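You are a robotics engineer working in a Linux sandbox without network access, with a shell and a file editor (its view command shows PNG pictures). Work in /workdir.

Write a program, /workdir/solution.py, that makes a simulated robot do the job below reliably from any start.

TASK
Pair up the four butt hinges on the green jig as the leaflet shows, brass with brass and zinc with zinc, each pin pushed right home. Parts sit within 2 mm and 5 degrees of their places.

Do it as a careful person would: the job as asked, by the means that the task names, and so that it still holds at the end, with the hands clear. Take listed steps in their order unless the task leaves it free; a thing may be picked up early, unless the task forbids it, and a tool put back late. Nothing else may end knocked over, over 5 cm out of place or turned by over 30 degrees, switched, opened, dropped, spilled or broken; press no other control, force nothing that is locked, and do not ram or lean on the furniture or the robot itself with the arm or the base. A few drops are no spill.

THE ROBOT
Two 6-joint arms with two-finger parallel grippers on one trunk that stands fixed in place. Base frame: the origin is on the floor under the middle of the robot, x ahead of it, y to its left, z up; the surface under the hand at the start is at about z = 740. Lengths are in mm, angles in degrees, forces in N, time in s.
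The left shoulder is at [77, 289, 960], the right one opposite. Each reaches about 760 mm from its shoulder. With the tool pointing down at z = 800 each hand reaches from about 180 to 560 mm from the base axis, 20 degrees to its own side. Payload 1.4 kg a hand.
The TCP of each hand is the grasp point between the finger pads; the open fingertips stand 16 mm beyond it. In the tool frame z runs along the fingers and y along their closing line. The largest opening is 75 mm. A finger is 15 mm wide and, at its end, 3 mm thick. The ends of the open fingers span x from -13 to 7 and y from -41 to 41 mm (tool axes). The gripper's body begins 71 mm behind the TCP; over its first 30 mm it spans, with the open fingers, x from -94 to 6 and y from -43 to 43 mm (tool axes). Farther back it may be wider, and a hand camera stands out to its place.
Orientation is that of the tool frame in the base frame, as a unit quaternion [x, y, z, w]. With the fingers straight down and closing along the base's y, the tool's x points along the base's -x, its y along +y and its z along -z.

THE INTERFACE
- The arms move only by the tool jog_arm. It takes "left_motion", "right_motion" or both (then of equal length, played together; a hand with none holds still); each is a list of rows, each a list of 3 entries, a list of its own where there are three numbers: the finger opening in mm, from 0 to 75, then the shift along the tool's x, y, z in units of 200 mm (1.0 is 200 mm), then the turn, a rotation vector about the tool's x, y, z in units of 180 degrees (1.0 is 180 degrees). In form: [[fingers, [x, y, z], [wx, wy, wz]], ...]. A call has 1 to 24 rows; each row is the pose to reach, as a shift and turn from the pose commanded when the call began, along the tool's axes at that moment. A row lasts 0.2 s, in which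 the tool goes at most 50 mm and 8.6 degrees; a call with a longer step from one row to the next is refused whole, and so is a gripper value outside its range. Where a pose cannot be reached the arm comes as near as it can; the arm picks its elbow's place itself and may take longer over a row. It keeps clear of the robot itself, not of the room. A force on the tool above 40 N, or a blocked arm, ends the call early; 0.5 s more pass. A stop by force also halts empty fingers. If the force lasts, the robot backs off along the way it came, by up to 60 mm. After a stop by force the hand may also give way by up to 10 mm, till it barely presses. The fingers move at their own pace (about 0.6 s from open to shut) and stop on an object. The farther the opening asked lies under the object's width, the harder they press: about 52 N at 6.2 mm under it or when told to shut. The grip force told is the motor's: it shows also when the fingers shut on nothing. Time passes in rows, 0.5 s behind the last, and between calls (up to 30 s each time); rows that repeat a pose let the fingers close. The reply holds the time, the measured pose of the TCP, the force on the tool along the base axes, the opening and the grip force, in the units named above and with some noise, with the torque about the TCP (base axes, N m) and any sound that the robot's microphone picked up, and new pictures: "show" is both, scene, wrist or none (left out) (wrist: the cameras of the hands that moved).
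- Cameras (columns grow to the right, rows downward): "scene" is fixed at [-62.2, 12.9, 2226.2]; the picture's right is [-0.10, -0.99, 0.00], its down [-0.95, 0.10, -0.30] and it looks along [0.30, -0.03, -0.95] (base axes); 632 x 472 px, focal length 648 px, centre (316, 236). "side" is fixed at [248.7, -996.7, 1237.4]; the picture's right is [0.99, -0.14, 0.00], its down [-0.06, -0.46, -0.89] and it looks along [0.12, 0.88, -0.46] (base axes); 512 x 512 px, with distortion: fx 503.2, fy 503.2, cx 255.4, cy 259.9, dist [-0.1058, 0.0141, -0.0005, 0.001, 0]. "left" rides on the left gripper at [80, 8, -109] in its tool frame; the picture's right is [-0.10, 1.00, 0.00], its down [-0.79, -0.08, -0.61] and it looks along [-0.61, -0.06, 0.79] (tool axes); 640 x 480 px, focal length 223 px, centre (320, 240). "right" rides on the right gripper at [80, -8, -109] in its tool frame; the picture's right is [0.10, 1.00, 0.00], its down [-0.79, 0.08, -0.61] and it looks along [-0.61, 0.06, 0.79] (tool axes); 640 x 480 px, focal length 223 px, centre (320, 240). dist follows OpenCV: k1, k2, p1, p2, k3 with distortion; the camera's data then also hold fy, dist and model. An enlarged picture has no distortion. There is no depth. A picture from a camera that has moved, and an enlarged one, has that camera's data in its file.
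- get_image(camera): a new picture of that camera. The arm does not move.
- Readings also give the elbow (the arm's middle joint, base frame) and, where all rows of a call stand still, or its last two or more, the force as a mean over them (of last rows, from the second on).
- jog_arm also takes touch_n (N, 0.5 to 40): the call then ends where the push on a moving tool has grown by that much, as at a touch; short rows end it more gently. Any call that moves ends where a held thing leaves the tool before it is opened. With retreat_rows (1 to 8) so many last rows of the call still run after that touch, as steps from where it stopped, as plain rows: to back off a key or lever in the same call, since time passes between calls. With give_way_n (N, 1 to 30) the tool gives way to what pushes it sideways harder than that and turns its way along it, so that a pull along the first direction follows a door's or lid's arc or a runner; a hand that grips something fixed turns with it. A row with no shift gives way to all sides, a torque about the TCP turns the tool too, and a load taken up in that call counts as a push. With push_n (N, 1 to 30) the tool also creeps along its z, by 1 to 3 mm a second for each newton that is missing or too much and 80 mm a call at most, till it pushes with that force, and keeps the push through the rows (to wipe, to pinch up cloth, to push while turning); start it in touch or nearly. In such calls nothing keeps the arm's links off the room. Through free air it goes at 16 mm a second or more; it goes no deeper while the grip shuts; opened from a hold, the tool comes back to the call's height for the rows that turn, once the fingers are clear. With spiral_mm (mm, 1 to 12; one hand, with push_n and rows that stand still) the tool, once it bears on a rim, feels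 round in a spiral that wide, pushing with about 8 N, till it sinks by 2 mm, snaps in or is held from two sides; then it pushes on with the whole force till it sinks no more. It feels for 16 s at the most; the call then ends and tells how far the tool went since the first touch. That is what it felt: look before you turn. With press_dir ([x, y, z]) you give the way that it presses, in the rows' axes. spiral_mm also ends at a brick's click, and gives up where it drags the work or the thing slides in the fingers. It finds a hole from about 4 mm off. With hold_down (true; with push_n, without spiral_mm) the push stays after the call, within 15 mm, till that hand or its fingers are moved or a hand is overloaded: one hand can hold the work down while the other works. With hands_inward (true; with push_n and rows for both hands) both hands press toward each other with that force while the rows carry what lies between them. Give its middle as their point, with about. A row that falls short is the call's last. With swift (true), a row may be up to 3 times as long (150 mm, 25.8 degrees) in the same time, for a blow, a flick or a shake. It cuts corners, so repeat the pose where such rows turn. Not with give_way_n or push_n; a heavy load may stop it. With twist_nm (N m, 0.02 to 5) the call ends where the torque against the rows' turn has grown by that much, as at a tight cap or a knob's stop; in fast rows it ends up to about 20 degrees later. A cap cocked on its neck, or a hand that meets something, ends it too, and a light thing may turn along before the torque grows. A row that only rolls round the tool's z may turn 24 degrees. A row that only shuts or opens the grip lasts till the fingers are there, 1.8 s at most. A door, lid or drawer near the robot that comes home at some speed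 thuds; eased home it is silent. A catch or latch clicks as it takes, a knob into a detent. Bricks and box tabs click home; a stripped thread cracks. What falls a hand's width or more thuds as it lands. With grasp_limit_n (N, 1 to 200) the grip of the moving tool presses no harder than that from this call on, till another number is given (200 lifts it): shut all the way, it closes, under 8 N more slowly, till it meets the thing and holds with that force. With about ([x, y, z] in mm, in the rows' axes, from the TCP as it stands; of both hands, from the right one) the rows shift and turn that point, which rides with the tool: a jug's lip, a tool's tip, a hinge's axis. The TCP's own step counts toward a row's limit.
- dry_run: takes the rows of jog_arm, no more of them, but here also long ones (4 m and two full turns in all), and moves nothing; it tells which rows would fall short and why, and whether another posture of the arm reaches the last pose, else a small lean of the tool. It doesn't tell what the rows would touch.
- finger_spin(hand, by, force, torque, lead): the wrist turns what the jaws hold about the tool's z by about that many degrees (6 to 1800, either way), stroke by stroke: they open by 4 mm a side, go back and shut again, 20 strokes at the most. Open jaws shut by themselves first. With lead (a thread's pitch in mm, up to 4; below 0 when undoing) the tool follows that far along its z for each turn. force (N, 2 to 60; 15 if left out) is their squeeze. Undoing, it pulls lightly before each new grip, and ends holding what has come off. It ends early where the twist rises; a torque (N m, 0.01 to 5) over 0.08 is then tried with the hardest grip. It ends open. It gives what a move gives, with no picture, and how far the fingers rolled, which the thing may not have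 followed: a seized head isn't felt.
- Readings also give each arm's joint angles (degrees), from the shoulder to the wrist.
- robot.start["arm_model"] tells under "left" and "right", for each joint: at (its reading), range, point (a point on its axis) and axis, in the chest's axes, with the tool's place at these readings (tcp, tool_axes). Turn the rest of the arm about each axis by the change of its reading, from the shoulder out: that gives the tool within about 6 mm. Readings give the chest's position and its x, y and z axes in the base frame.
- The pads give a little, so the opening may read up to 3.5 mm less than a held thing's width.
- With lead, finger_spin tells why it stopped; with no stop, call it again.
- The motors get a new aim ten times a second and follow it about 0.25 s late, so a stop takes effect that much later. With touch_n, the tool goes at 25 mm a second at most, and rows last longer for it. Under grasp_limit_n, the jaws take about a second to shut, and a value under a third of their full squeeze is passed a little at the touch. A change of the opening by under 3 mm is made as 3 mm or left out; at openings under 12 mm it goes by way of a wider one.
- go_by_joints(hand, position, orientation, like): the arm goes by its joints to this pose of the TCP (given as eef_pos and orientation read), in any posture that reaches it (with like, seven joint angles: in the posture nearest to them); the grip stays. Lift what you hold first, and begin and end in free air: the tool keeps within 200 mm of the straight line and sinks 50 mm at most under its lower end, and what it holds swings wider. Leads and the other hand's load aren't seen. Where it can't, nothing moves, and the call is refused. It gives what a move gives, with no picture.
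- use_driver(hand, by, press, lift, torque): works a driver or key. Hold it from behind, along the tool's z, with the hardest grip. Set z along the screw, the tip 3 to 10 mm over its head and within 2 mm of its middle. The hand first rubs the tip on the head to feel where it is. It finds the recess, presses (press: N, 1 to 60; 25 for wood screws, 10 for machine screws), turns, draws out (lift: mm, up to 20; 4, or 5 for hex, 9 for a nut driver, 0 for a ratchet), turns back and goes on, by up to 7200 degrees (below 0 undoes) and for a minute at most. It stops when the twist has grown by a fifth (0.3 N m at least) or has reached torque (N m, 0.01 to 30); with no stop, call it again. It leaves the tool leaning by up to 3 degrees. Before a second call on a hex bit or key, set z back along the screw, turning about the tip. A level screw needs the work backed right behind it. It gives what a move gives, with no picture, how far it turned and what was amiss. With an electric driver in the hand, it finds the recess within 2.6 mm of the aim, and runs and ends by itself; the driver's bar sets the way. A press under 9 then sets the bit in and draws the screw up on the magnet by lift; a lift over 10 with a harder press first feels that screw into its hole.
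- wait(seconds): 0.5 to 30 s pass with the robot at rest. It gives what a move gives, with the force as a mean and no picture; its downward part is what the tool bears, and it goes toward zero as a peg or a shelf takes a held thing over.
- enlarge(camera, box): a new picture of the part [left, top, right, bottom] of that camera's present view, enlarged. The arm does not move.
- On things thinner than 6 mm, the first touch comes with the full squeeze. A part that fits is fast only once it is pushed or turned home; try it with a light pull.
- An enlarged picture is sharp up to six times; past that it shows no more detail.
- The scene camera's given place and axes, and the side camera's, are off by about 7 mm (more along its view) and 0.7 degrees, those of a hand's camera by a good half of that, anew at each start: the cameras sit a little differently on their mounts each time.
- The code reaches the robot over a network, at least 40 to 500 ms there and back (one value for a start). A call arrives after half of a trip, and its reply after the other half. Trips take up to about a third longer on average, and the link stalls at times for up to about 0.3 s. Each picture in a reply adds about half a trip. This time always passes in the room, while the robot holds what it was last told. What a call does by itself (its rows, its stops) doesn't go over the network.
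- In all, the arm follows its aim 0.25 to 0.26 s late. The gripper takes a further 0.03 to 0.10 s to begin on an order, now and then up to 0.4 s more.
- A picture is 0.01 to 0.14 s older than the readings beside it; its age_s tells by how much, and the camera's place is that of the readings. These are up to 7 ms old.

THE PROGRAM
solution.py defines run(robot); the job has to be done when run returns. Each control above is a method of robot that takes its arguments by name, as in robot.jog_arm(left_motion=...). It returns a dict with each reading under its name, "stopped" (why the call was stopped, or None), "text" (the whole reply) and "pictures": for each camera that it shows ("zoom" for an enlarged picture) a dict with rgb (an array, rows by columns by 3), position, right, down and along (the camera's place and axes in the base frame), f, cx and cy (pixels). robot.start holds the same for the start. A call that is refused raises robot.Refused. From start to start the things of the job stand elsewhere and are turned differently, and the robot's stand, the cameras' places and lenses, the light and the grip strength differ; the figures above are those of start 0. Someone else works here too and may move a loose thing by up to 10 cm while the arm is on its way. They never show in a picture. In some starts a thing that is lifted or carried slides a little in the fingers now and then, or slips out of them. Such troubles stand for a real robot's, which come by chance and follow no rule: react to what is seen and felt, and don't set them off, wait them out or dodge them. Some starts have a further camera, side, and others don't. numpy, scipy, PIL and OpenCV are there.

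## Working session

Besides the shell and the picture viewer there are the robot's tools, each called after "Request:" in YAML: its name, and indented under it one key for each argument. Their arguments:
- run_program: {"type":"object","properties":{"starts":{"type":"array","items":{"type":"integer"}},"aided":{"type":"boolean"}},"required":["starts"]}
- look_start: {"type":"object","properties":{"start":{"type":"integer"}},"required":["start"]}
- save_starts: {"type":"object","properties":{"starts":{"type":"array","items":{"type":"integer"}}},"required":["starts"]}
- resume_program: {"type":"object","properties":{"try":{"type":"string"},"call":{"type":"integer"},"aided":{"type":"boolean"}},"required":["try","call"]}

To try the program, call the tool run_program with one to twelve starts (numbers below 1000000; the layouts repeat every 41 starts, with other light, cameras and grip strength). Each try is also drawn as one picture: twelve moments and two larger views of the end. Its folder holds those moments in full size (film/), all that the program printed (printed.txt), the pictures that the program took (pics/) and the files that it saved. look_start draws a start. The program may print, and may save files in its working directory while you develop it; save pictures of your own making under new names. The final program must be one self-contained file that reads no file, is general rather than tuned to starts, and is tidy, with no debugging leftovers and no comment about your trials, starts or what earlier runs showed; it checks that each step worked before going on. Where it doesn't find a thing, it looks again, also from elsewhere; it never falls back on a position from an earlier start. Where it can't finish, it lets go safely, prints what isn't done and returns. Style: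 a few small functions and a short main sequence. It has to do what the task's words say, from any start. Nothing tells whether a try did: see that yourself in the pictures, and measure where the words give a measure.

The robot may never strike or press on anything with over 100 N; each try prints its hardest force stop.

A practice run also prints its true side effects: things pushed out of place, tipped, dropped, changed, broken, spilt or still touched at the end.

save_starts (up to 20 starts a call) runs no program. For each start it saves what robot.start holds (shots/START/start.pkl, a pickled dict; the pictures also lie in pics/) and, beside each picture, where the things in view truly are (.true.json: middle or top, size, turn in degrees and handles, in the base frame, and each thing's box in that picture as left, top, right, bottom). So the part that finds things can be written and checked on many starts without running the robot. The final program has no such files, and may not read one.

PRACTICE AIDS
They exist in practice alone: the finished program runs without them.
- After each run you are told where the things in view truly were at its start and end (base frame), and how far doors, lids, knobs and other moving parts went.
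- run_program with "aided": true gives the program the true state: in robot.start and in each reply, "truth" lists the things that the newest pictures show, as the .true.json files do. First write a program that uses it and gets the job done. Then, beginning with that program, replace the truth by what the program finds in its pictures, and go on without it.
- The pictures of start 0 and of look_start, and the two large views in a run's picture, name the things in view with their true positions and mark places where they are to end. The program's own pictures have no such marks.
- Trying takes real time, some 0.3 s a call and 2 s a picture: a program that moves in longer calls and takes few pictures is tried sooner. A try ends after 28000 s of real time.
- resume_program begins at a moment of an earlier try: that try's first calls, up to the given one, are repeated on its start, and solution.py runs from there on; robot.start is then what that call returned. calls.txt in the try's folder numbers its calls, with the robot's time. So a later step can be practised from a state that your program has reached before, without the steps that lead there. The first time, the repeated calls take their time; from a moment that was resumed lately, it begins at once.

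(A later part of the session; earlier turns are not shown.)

Request:
run_program:
  starts: [4102,4113,4115,4118,4133,4137,4112,4121,4120,4105,4138,4128]
  aided: false

```text
start 4102: the program ran to its end; ended at 904 s after 449 calls; force stops 0; side effects: none; picture: runs/043_start4102/film.png
truly, at the start (base frame, mm): brass two-knuckle leaf middle [479.0, 265.0, 747.0], turned -144.0 degrees; brass one-knuckle leaf middle [404.0, 161.0, 747.0], turned 6.0 degrees; brass hinge pin middle [712.0, 328.0, 766.0], turned -69.0 degrees; brass two-knuckle leaf middle [501.0, 373.0, 747.0], turned 43.0 degrees; brass one-knuckle leaf middle [373.0, 280.0, 747.0], turned -7.0 degrees; brass hinge pin middle [730.0, 281.0, 766.0], turned -69.0 degrees; zinc two-knuckle leaf middle [432.0, -307.0, 747.0], turned 110.0 degrees; zinc one-knuckle leaf middle [376.0, -97.0, 747.0], turned 114.0 degrees; zinc hinge pin middle [624.0, -313.0, 766.0], turned -104.0 degrees; zinc two-knuckle leaf middle [513.0, -476.0, 747.0], turned 7.0 degrees; zinc one-knuckle leaf middle [391.0, -410.0, 747.0], turned -175.0 degrees; zinc hinge pin middle [612.0, -361.0, 766.0], turned -104.0 degrees; zinc pin rest middle [624.0, -339.0, 753.0], turned -104.0 degrees
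truly, at the end (base frame, mm): brass two-knuckle leaf middle [535.0, 178.0, 777.0], turned -90.0 degrees; brass one-knuckle leaf middle [535.0, 140.0, 777.0], turned -90.0 degrees; brass hinge pin middle [527.0, 53.0, 777.0], turned -90.0 degrees; brass two-knuckle leaf middle [535.0, 72.0, 777.0], turned -90.0 degrees; brass one-knuckle leaf middle [535.0, 34.0, 777.0], turned -90.0 degrees; brass hinge pin middle [527.0, 159.0, 777.0], turned -90.0 degrees; zinc two-knuckle leaf middle [535.0, -34.0, 777.0], turned -89.0 degrees; zinc one-knuckle leaf middle [535.0, -72.0, 777.0], turned -91.0 degrees; zinc hinge pin middle [527.0, -53.0, 777.0], turned -90.0 degrees; zinc two-knuckle leaf middle [535.0, -140.0, 777.0], turned -89.0 degrees; zinc one-knuckle leaf middle [535.0, -178.0, 777.0], turned -90.0 degrees; zinc hinge pin middle [527.0, -159.0, 777.0], turned -90.0 degrees

start 4113: the program ran to its end; ended at 846 s after 405 calls; force stops 0; side effects: none; picture: runs/043_start4113/film.png
truly, at the start (base frame, mm): brass two-knuckle leaf middle [395.0, 163.0, 747.0], turned -166.0 degrees; brass one-knuckle leaf middle [328.0, 56.0, 747.0], turned 151.0 degrees; brass hinge pin middle [562.0, 248.0, 766.0], turned -102.0 degrees; brass two-knuckle leaf middle [435.0, 296.0, 747.0], turned 108.0 degrees; brass one-knuckle leaf middle [313.0, 352.0, 747.0], turned -134.0 degrees; brass hinge pin middle [552.0, 199.0, 766.0], turned -102.0 degrees; zinc two-knuckle leaf middle [479.0, -379.0, 747.0], turned -107.0 degrees; zinc one-knuckle leaf middle [342.0, -192.0, 747.0], turned 113.0 degrees; zinc hinge pin middle [650.0, -268.0, 766.0], turned -82.0 degrees; zinc two-knuckle leaf middle [605.0, -502.0, 747.0], turned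 121.0 degrees; zinc one-knuckle leaf middle [386.0, -537.0, 747.0], turned -27.0 degrees; zinc hinge pin middle [657.0, -317.0, 766.0], turned -82.0 degrees; brass pin rest middle [562.0, 222.0, 753.0], turned -102.0 degrees; zinc pin rest middle [659.0, -291.0, 753.0], turned -82.0 degrees
truly, at the end (base frame, mm): brass two-knuckle leaf middle [485.0, 78.0, 777.0], turned -89.0 degrees; brass one-knuckle leaf middle [485.0, 40.0, 777.0], turned -90.0 degrees; brass hinge pin middle [477.0, -47.0, 777.0], turned -90.0 degrees; brass two-knuckle leaf middle [485.0, -28.0, 777.0], turned -89.0 degrees; brass one-knuckle leaf middle [485.0, -66.0, 777.0], turned -90.0 degrees; brass hinge pin middle [477.0, 59.0, 777.0], turned -89.0 degrees; zinc two-knuckle leaf middle [485.0, -134.0, 777.0], turned -89.0 degrees; zinc one-knuckle leaf middle [485.0, -172.0, 777.0], turned -90.0 degrees; zinc hinge pin middle [477.0, -153.0, 777.0], turned -89.0 degrees; zinc two-knuckle leaf middle [485.0, -240.0, 777.0], turned -89.0 degrees; zinc one-knuckle leaf middle [485.0, -278.0, 777.0], turned -90.0 degrees; zinc hinge pin middle [477.0, -259.0, 777.0], turned -90.0 degrees
station 2, brass two-knuckle leaf: it is not where it was

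start 4115: the program ran to its end; ended at 1013 s after 415 calls; force stops 1, the hardest at 40 N; side effects: none; picture: runs/043_start4115/film.png
truly, at the start (base frame, mm): brass two-knuckle leaf middle [368.0, 165.0, 747.0], turned 173.0 degrees; brass one-knuckle leaf middle [252.0, 182.0, 747.0], turned -40.0 degrees; brass hinge pin middle [539.0, 253.0, 766.0], turned -88.0 degrees; brass two-knuckle leaf middle [452.0, 363.0, 747.0], turned 1.0 degrees; brass one-knuckle leaf middle [305.0, 308.0, 747.0], turned 75.0 degrees; brass hinge pin middle [541.0, 203.0, 766.0], turned -88.0 degrees; zinc two-knuckle leaf middle [391.0, -408.0, 747.0], turned -82.0 degrees; zinc one-knuckle leaf middle [282.0, -322.0, 747.0], turned 11.0 degrees; zinc hinge pin middle [590.0, -324.0, 766.0], turned -89.0 degrees; zinc two-knuckle leaf middle [445.0, -570.0, 747.0], turned 62.0 degrees; zinc one-knuckle leaf middle [321.0, -565.0, 747.0], turned -159.0 degrees; zinc hinge pin middle [591.0, -374.0, 766.0], turned -89.0 degrees; zinc pin rest middle [596.0, -349.0, 753.0], turned -89.0 degrees; brass pin rest middle [545.0, 228.0, 753.0], turned -88.0 degrees
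truly, at the end (base frame, mm): brass two-knuckle leaf middle [435.0, 78.0, 777.0], turned -89.0 degrees; brass one-knuckle leaf middle [435.0, 40.0, 777.0], turned -90.0 degrees; brass hinge pin middle [427.0, -47.0, 777.0], turned -90.0 degrees; brass two-knuckle leaf middle [435.0, -28.0, 777.0], turned -90.0 degrees; brass one-knuckle leaf middle [435.0, -67.0, 777.0], turned -90.0 degrees; brass hinge pin middle [427.0, 59.0, 777.0], turned -90.0 degrees; zinc two-knuckle leaf middle [435.0, -133.0, 777.0], turned -90.0 degrees; zinc one-knuckle leaf middle [435.0, -172.0, 777.0], turned -90.0 degrees; zinc hinge pin middle [427.0, -153.0, 777.0], turned -90.0 degrees; zinc two-knuckle leaf middle [435.0, -240.0, 777.0], turned -89.0 degrees; zinc one-knuckle leaf middle [435.0, -278.0, 777.0], turned -90.0 degrees; zinc hinge pin middle [427.0, -259.0, 777.0], turned -89.0 degrees
station 4, zinc one-knuckle leaf: it is not where it was

start 4118: the program ran to its end; ended at 976 s after 452 calls; force stops 0; side effects: none; picture: runs/043_start4118/film.png
truly, at the start (base frame, mm): brass two-knuckle leaf middle [390.0, 228.0, 747.0], turned -78.0 degrees; brass one-knuckle leaf middle [424.0, 415.0, 747.0], turned -74.0 degrees; brass hinge pin middle [652.0, 354.0, 766.0], turned -84.0 degrees; brass two-knuckle leaf middle [531.0, 392.0, 747.0], turned -113.0 degrees; brass one-knuckle leaf middle [467.0, 554.0, 747.0], turned 112.0 degrees; brass hinge pin middle [657.0, 304.0, 766.0], turned -84.0 degrees; zinc two-knuckle leaf middle [508.0, -216.0, 747.0], turned 161.0 degrees; zinc one-knuckle leaf middle [389.0, -113.0, 747.0], turned -103.0 degrees; zinc hinge pin middle [674.0, -167.0, 766.0], turned -109.0 degrees;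 zinc two-knuckle leaf middle [492.0, -349.0, 747.0], turned 116.0 degrees; zinc one-knuckle leaf middle [380.0, -299.0, 747.0], turned -60.0 degrees; zinc hinge pin middle [657.0, -214.0, 766.0], turned -109.0 degrees
truly, at the end (base frame, mm): brass two-knuckle leaf middle [535.0, 279.0, 777.0], turned -89.0 degrees; brass one-knuckle leaf middle [535.0, 240.0, 777.0], turned -90.0 degrees; brass hinge pin middle [527.0, 153.0, 777.0], turned -89.0 degrees; brass two-knuckle leaf middle [535.0, 173.0, 777.0], turned -89.0 degrees; brass one-knuckle leaf middle [535.0, 134.0, 777.0], turned -90.0 degrees; brass hinge pin middle [527.0, 259.0, 777.0], turned -89.0 degrees; zinc two-knuckle leaf middle [535.0, 67.0, 777.0], turned -90.0 degrees; zinc one-knuckle leaf middle [535.0, 28.0, 777.0], turned -90.0 degrees; zinc hinge pin middle [527.0, 47.0, 777.0], turned -90.0 degrees; zinc two-knuckle leaf middle [535.0, -39.0, 777.0], turned -90.0 degrees; zinc one-knuckle leaf middle [535.0, -78.0, 777.0], turned -90.0 degrees; zinc hinge pin middle [527.0, -59.0, 777.0], turned -90.0 degrees

start 4133: the program ran to its end; ended at 774 s after 393 calls; force stops 0; side effects: none; picture: runs/043_start4133/film.png
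truly, at the start (base frame, mm): brass two-knuckle leaf middle [296.0, 77.0, 747.0], turned -61.0 degrees; brass one-knuckle leaf middle [312.0, 180.0, 747.0], turned 167.0 degrees; brass hinge pin middle [544.0, 362.0, 766.0], turned -100.0 degrees; brass two-knuckle leaf middle [411.0, 275.0, 747.0], turned -71.0 degrees; brass one-knuckle leaf middle [250.0, 326.0, 747.0], turned 163.0 degrees; brass hinge pin middle [535.0, 312.0, 766.0], turned -100.0 degrees; zinc two-knuckle leaf middle [413.0, -298.0, 747.0], turned -81.0 degrees; zinc one-knuckle leaf middle [308.0, -312.0, 747.0], turned -118.0 degrees; zinc hinge pin middle [547.0, -236.0, 766.0], turned -95.0 degrees; zinc two-knuckle leaf middle [523.0, -491.0, 747.0], turned 104.0 degrees; zinc one-knuckle leaf middle [393.0, -450.0, 747.0], turned -172.0 degrees; zinc hinge pin middle [543.0, -286.0, 766.0], turned -95.0 degrees; zinc pin rest middle [551.0, -261.0, 753.0], turned -95.0 degrees; brass pin rest middle [545.0, 336.0, 753.0], turned -100.0 degrees
truly, at the end (base frame, mm): brass two-knuckle leaf middle [435.0, 178.0, 777.0], turned -89.0 degrees; brass one-knuckle leaf middle [435.0, 140.0, 777.0], turned -90.0 degrees; brass hinge pin middle [427.0, 53.0, 777.0], turned -89.0 degrees; brass two-knuckle leaf middle [435.0, 72.0, 777.0], turned -89.0 degrees; brass one-knuckle leaf middle [435.0, 34.0, 777.0], turned -90.0 degrees; brass hinge pin middle [427.0, 159.0, 777.0], turned -89.0 degrees; zinc two-knuckle leaf middle [435.0, -34.0, 777.0], turned -89.0 degrees; zinc one-knuckle leaf middle [435.0, -72.0, 777.0], turned -90.0 degrees; zinc hinge pin middle [427.0, -53.0, 777.0], turned -90.0 degrees; zinc two-knuckle leaf middle [435.0, -140.0, 777.0], turned -90.0 degrees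; zinc one-knuckle leaf middle [435.0, -178.0, 777.0], turned -91.0 degrees; zinc hinge pin middle [427.0, -159.0, 777.0], turned -90.0 degrees

start 4137: the program ran to its end; ended at 959 s after 417 calls; force stops 0; side effects: none; picture: runs/043_start4137/film.png
truly, at the start (base frame, mm): brass two-knuckle leaf middle [378.0, 243.0, 747.0], turned -104.0 degrees; brass one-knuckle leaf middle [298.0, 95.0, 747.0], turned 4.0 degrees; brass hinge pin middle [508.0, 269.0, 766.0], turned -96.0 degrees; brass two-knuckle leaf middle [377.0, 365.0, 747.0], turned -69.0 degrees; brass one-knuckle leaf middle [260.0, 256.0, 747.0], turned -179.0 degrees; brass hinge pin middle [503.0, 219.0, 766.0], turned -96.0 degrees; zinc two-knuckle leaf middle [398.0, -368.0, 747.0], turned -101.0 degrees; zinc one-knuckle leaf middle [277.0, -202.0, 747.0], turned -86.0 degrees; zinc hinge pin middle [514.0, -336.0, 766.0], turned -102.0 degrees; zinc two-knuckle leaf middle [512.0, -528.0, 747.0], turned 33.0 degrees; zinc one-knuckle leaf middle [328.0, -496.0, 747.0], turned -64.0 degrees; zinc hinge pin middle [504.0, -385.0, 766.0], turned -102.0 degrees; zinc pin rest middle [514.0, -361.0, 753.0], turned -102.0 degrees; brass pin rest middle [511.0, 244.0, 753.0], turned -96.0 degrees
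truly, at the end (base frame, mm): brass two-knuckle leaf middle [435.0, 128.0, 777.0], turned -89.0 degrees; brass one-knuckle leaf middle [435.0, 90.0, 777.0], turned -90.0 degrees; brass hinge pin middle [427.0, 3.0, 777.0], turned -90.0 degrees; brass two-knuckle leaf middle [435.0, 23.0, 777.0], turned -90.0 degrees; brass one-knuckle leaf middle [435.0, -16.0, 777.0], turned -90.0 degrees; brass hinge pin middle [427.0, 109.0, 777.0], turned -89.0 degrees; zinc two-knuckle leaf middle [435.0, -84.0, 777.0], turned -90.0 degrees; zinc one-knuckle leaf middle [435.0, -122.0, 777.0], turned -90.0 degrees; zinc hinge pin middle [427.0, -103.0, 777.0], turned -90.0 degrees; zinc two-knuckle leaf middle [435.0, -190.0, 777.0], turned -89.0 degrees; zinc one-knuckle leaf middle [435.0, -228.0, 777.0], turned -90.0 degrees; zinc hinge pin middle [427.0, -209.0, 777.0], turned -89.0 degrees; zinc pin rest middle [514.0, -361.0, 753.0], turned -102.0 degrees
station 3, zinc one-knuckle leaf: it is not where it was

start 4112: the program ran to its end; ended at 867 s after 420 calls; force stops 0; side effects: none; picture: runs/043_start4112/film.png
truly, at the start (base frame, mm): brass two-knuckle leaf middle [399.0, 228.0, 747.0], turned -7.0 degrees; brass one-knuckle leaf middle [286.0, 207.0, 747.0], turned 167.0 degrees; brass hinge pin middle [504.0, 278.0, 766.0], turned -101.0 degrees; brass two-knuckle leaf middle [433.0, 371.0, 747.0], turned -115.0 degrees; brass one-knuckle leaf middle [310.0, 319.0, 747.0], turned -25.0 degrees; brass hinge pin middle [495.0, 229.0, 766.0], turned -101.0 degrees; zinc two-knuckle leaf middle [423.0, -356.0, 747.0], turned -101.0 degrees; zinc one-knuckle leaf middle [287.0, -282.0, 747.0], turned -103.0 degrees; zinc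 hinge pin middle [613.0, -263.0, 766.0], turned -91.0 degrees; zinc two-knuckle leaf middle [526.0, -445.0, 747.0], turned -178.0 degrees; zinc one-knuckle leaf middle [437.0, -526.0, 747.0], turned 48.0 degrees; zinc hinge pin middle [612.0, -313.0, 766.0], turned -91.0 degrees; brass pin rest middle [505.0, 253.0, 753.0], turned -101.0 degrees; butt hinge leaflet middle [705.0, 16.0, 873.0], turned -101.0 degrees
truly, at the end (base frame, mm): brass two-knuckle leaf middle [435.0, 129.0, 777.0], turned -89.0 degrees; brass one-knuckle leaf middle [435.0, 90.0, 777.0], turned -90.0 degrees; brass hinge pin middle [427.0, 3.0, 777.0], turned -89.0 degrees; brass two-knuckle leaf middle [435.0, 23.0, 777.0], turned -89.0 degrees; brass one-knuckle leaf middle [435.0, -16.0, 777.0], turned -90.0 degrees; brass hinge pin middle [427.0, 109.0, 777.0], turned -89.0 degrees; zinc two-knuckle leaf middle [435.0, -83.0, 777.0], turned -90.0 degrees; zinc one-knuckle leaf middle [435.0, -122.0, 777.0], turned -90.0 degrees; zinc hinge pin middle [427.0, -103.0, 777.0], turned -90.0 degrees; zinc two-knuckle leaf middle [435.0, -189.0, 777.0], turned -89.0 degrees; zinc one-knuckle leaf middle [435.0, -228.0, 777.0], turned -91.0 degrees; zinc hinge pin middle [427.0, -209.0, 777.0], turned -90.0 degrees
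station 2, brass two-knuckle leaf: it is not where it was

start 4121: the program ran to its end; ended at 784 s after 372 calls; force stops 0; side effects: none; picture: runs/043_start4121/film.png
truly, at the start (base frame, mm): brass two-knuckle leaf middle [417.0, 107.0, 747.0], turned -93.0 degrees; brass one-knuckle leaf middle [366.0, 210.0, 747.0], turned -158.0 degrees; brass hinge pin middle [745.0, 188.0, 766.0], turned -116.0 degrees; brass two-knuckle leaf middle [499.0, 310.0, 747.0], turned 168.0 degrees; brass one-knuckle leaf middle [391.0, 357.0, 747.0], turned -157.0 degrees; brass hinge pin middle [722.0, 143.0, 766.0], turned -116.0 degrees; zinc two-knuckle leaf middle [505.0, -329.0, 747.0], turned -86.0 degrees; zinc one-knuckle leaf middle [391.0, -164.0, 747.0], turned -10.0 degrees; zinc hinge pin middle [647.0, -345.0, 766.0], turned -92.0 degrees; zinc two-knuckle leaf middle [403.0, -516.0, 747.0], turned -136.0 degrees; zinc one-knuckle leaf middle [399.0, -309.0, 747.0], turned -96.0 degrees; zinc hinge pin middle [646.0, -395.0, 766.0], turned -92.0 degrees
truly, at the end (base frame, mm): brass two-knuckle leaf middle [535.0, 128.0, 777.0], turned -90.0 degrees; brass one-knuckle leaf middle [535.0, 90.0, 777.0], turned -90.0 degrees; brass hinge pin middle [527.0, 3.0, 777.0], turned -90.0 degrees; brass two-knuckle leaf middle [535.0, 22.0, 777.0], turned -90.0 degrees; brass one-knuckle leaf middle [535.0, -16.0, 777.0], turned -90.0 degrees; brass hinge pin middle [527.0, 109.0, 777.0], turned -90.0 degrees; zinc two-knuckle leaf middle [535.0, -84.0, 777.0], turned -89.0 degrees; zinc one-knuckle leaf middle [535.0, -123.0, 777.0], turned -90.0 degrees; zinc hinge pin middle [527.0, -103.0, 777.0], turned -89.0 degrees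; zinc two-knuckle leaf middle [535.0, -190.0, 777.0], turned -89.0 degrees; zinc one-knuckle leaf middle [535.0, -229.0, 777.0], turned -90.0 degrees; zinc hinge pin middle [527.0, -209.0, 777.0], turned -89.0 degrees

start 4120: the program ran to its end; ended at 1004 s after 455 calls; force stops 0; side effects: none; picture: runs/043_start4120/film.png
truly, at the start (base frame, mm): brass two-knuckle leaf middle [470.0, 411.0, 747.0], turned -30.0 degrees; brass one-knuckle leaf middle [349.0, 194.0, 747.0], turned -172.0 degrees; brass hinge pin middle [588.0, 478.0, 766.0], turned -104.0 degrees; brass two-knuckle leaf middle [506.0, 572.0, 747.0], turned 43.0 degrees; brass one-knuckle leaf middle [369.0, 522.0, 747.0], turned -31.0 degrees; brass hinge pin middle [575.0, 429.0, 766.0], turned -104.0 degrees; zinc two-knuckle leaf middle [412.0, -96.0, 747.0], turned 2.0 degrees; zinc one-knuckle leaf middle [312.0, -24.0, 747.0], turned 82.0 degrees; zinc hinge pin middle [609.0, -233.0, 766.0], turned -74.0 degrees; zinc two-knuckle leaf middle [431.0, -223.0, 747.0], turned 99.0 degrees; zinc one-knuckle leaf middle [291.0, -266.0, 747.0], turned -65.0 degrees; zinc hinge pin middle [623.0, -281.0, 766.0], turned -74.0 degrees; brass pin rest middle [587.0, 452.0, 753.0], turned -104.0 degrees
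truly, at the end (base frame, mm): brass two-knuckle leaf middle [485.0, 279.0, 777.0], turned -89.0 degrees; brass one-knuckle leaf middle [485.0, 240.0, 777.0], turned -90.0 degrees; brass hinge pin middle [477.0, 153.0, 777.0], turned -89.0 degrees; brass two-knuckle leaf middle [485.0, 173.0, 777.0], turned -90.0 degrees; brass one-knuckle leaf middle [485.0, 134.0, 777.0], turned -90.0 degrees; brass hinge pin middle [477.0, 259.0, 777.0], turned -89.0 degrees; zinc two-knuckle leaf middle [485.0, 67.0, 777.0], turned -89.0 degrees; zinc one-knuckle leaf middle [485.0, 28.0, 777.0], turned -90.0 degrees; zinc hinge pin middle [477.0, 47.0, 777.0], turned -89.0 degrees; zinc two-knuckle leaf middle [485.0, -39.0, 777.0], turned -89.0 degrees; zinc one-knuckle leaf middle [485.0, -78.0, 777.0], turned -90.0 degrees; zinc hinge pin middle [477.0, -59.0, 777.0], turned -89.0 degrees

start 4105: the program ran to its end; ended at 892 s after 403 calls; force stops 0; side effects: none; picture: runs/043_start4105/film.png
truly, at the start (base frame, mm): brass two-knuckle leaf middle [525.0, 339.0, 747.0], turned 175.0 degrees; brass one-knuckle leaf middle [359.0, 164.0, 747.0], turned 102.0 degrees; brass hinge pin middle [657.0, 408.0, 766.0], turned -120.0 degrees; brass two-knuckle leaf middle [425.0, 365.0, 747.0], turned -92.0 degrees; brass one-knuckle leaf middle [420.0, 461.0, 747.0], turned 30.0 degrees; brass hinge pin middle [632.0, 365.0, 766.0], turned -120.0 degrees; zinc two-knuckle leaf middle [413.0, -215.0, 747.0], turned -103.0 degrees; zinc one-knuckle leaf middle [365.0, -62.0, 747.0], turned 72.0 degrees; zinc hinge pin middle [563.0, -267.0, 766.0], turned -108.0 degrees; zinc two-knuckle leaf middle [440.0, -327.0, 747.0], turned 86.0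 degrees; zinc one-knuckle leaf middle [307.0, -328.0, 747.0], turned -84.0 degrees; zinc hinge pin middle [547.0, -315.0, 766.0], turned -108.0 degrees; zinc pin rest middle [560.0, -293.0, 753.0], turned -108.0 degrees
truly, at the end (base frame, mm): brass two-knuckle leaf middle [485.0, 228.0, 777.0], turned -90.0 degrees; brass one-knuckle leaf middle [485.0, 190.0, 777.0], turned -90.0 degrees; brass hinge pin middle [477.0, 103.0, 777.0], turned -89.0 degrees; brass two-knuckle leaf middle [485.0, 122.0, 777.0], turned -89.0 degrees; brass one-knuckle leaf middle [485.0, 84.0, 777.0], turned -90.0 degrees; brass hinge pin middle [477.0, 209.0, 777.0], turned -89.0 degrees; zinc two-knuckle leaf middle [485.0, 16.0, 777.0], turned -89.0 degrees; zinc one-knuckle leaf middle [485.0, -22.0, 777.0], turned -90.0 degrees; zinc hinge pin middle [477.0, -3.0, 777.0], turned -90.0 degrees; zinc two-knuckle leaf middle [485.0, -89.0, 777.0], turned -90.0 degrees; zinc one-knuckle leaf middle [485.0, -129.0, 777.0], turned -90.0 degrees; zinc hinge pin middle [477.0, -109.0, 777.0], turned -90.0 degrees

start 4138: the program ran to its end; ended at 840 s after 421 calls; force stops 0; side effects: none; picture: runs/043_start4138/film.png
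truly, at the start (base frame, mm): brass two-knuckle leaf middle [408.0, 318.0, 747.0], turned -91.0 degrees; brass one-knuckle leaf middle [341.0, 175.0, 747.0], turned -177.0 degrees; brass hinge pin middle [638.0, 303.0, 766.0], turned -80.0 degrees; brass two-knuckle leaf middle [540.0, 411.0, 747.0], turned 43.0 degrees; brass one-knuckle leaf middle [317.0, 406.0, 747.0], turned -165.0 degrees; brass hinge pin middle [647.0, 254.0, 766.0], turned -80.0 degrees; zinc two-knuckle leaf middle [424.0, -298.0, 747.0], turned -77.0 degrees; zinc one-knuckle leaf middle [312.0, -187.0, 747.0], turned -55.0 degrees; zinc hinge pin middle [548.0, -316.0, 766.0], turned -91.0 degrees; zinc two-knuckle leaf middle [440.0, -425.0, 747.0], turned 104.0 degrees; zinc one-knuckle leaf middle [286.0, -330.0, 747.0], turned -125.0 degrees; zinc hinge pin middle [547.0, -366.0, 766.0], turned -91.0 degrees; zinc pin rest middle [553.0, -341.0, 753.0], turned -91.0 degrees; butt hinge leaflet middle [703.0, -21.0, 873.0], turned -89.0 degrees
truly, at the end (base frame, mm): brass two-knuckle leaf middle [435.0, 179.0, 777.0], turned -89.0 degrees; brass one-knuckle leaf middle [435.0, 140.0, 777.0], turned -90.0 degrees; brass hinge pin middle [427.0, 53.0, 777.0], turned -89.0 degrees; brass two-knuckle leaf middle [435.0, 73.0, 777.0], turned -89.0 degrees; brass one-knuckle leaf middle [435.0, 34.0, 777.0], turned -90.0 degrees; brass hinge pin middle [427.0, 159.0, 777.0], turned -89.0 degrees; zinc two-knuckle leaf middle [435.0, -33.0, 777.0], turned -90.0 degrees; zinc one-knuckle leaf middle [435.0, -72.0, 777.0], turned -91.0 degrees; zinc hinge pin middle [427.0, -53.0, 777.0], turned -90.0 degrees; zinc two-knuckle leaf middle [435.0, -139.0, 777.0], turned -89.0 degrees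; zinc one-knuckle leaf middle [435.0, -178.0, 777.0], turned -90.0 degrees; zinc hinge pin middle [427.0, -159.0, 777.0], turned -90.0 degrees
station 3, zinc two-knuckle leaf: it is not where it was

start 4128: the program ran to its end; ended at 966 s after 458 calls; force stops 0; side effects: none; picture: runs/043_start4128/film.png
truly, at the start (base frame, mm): brass two-knuckle leaf middle [420.0, 383.0, 747.0], turned -129.0 degrees; brass one-knuckle leaf middle [321.0, 257.0, 747.0], turned 135.0 degrees; brass hinge pin middle [689.0, 440.0, 766.0], turned -112.0 degrees; brass two-knuckle leaf middle [542.0, 495.0, 747.0], turned -68.0 degrees; brass one-knuckle leaf middle [375.0, 500.0, 747.0], turned 171.0 degrees; brass hinge pin middle [671.0, 394.0, 766.0], turned -112.0 degrees; zinc two-knuckle leaf middle [439.0, -201.0, 747.0], turned -60.0 degrees; zinc one-knuckle leaf middle [302.0, -18.0, 747.0], turned -34.0 degrees; zinc hinge pin middle [604.0, -237.0, 766.0], turned -83.0 degrees; zinc two-knuckle leaf middle [461.0, -355.0, 747.0], turned -76.0 degrees; zinc one-knuckle leaf middle [303.0, -142.0, 747.0], turned 177.0 degrees; zinc hinge pin middle [609.0, -286.0, 766.0], turned -83.0 degrees
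truly, at the end (base frame, mm): brass two-knuckle leaf middle [485.0, 279.0, 777.0], turned -90.0 degrees; brass one-knuckle leaf middle [485.0, 240.0, 777.0], turned -90.0 degrees; brass hinge pin middle [477.0, 153.0, 777.0], turned -89.0 degrees; brass two-knuckle leaf middle [485.0, 172.0, 777.0], turned -89.0 degrees; brass one-knuckle leaf middle [485.0, 134.0, 777.0], turned -90.0 degrees; brass hinge pin middle [477.0, 259.0, 777.0], turned -90.0 degrees; zinc two-knuckle leaf middle [485.0, 66.0, 777.0], turned -89.0 degrees; zinc one-knuckle leaf middle [485.0, 28.0, 777.0], turned -90.0 degrees; zinc hinge pin middle [477.0, 47.0, 777.0], turned -90.0 degrees; zinc two-knuckle leaf middle [485.0, -40.0, 777.0], turned -90.0 degrees; zinc one-knuckle leaf middle [485.0, -78.0, 777.0], turned -90.0 degrees; zinc hinge pin middle [477.0, -59.0, 777.0], turned -90.0 degrees
```

```bash
cd /workdir && cmp solution.py keep/solution_043.py && echo same && wc -l solution.py && ls runs | tail -15 && ls runs/043_start4115 && cat runs/043_start4115/printed.txt | tail -40 && grep -n -i "force\|stop" runs/043_start4115/calls.txt | head -20
```

```text
same
1157 solution.py
039_start37
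041_start37
042_start37
043_start4102
043_start4105
043_start4112
043_start4113
043_start4115
043_start4118
043_start4120
043_start4121
043_start4128
043_start4133
043_start4137
043_start4138
calls.txt
film
film.png
pics
printed.txt
solution.py
station 4, zinc one-knuckle leaf: it is not where it was
```

View /workdir/runs/043_start4115/film.png

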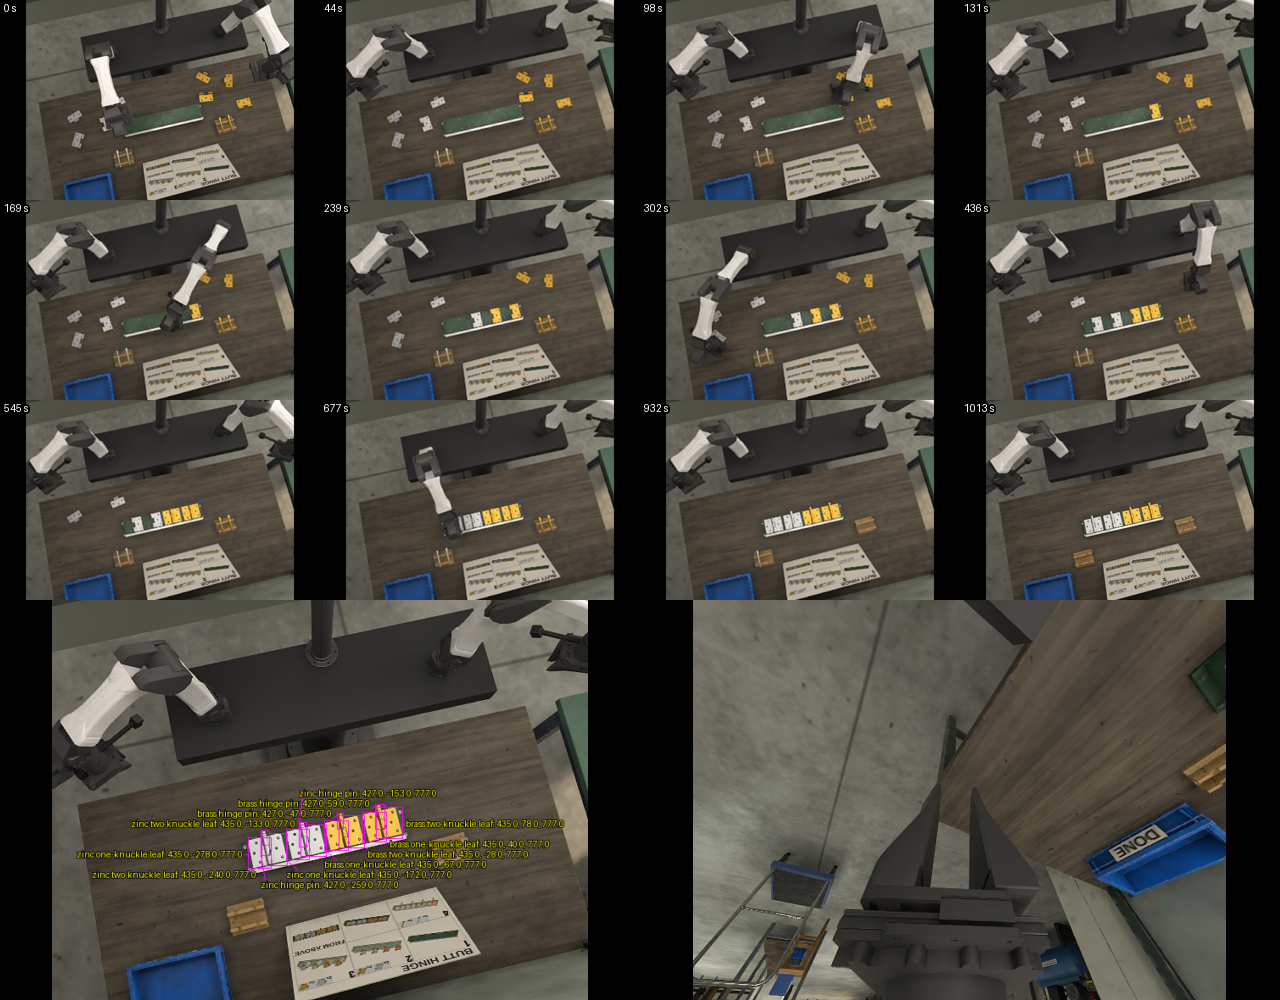

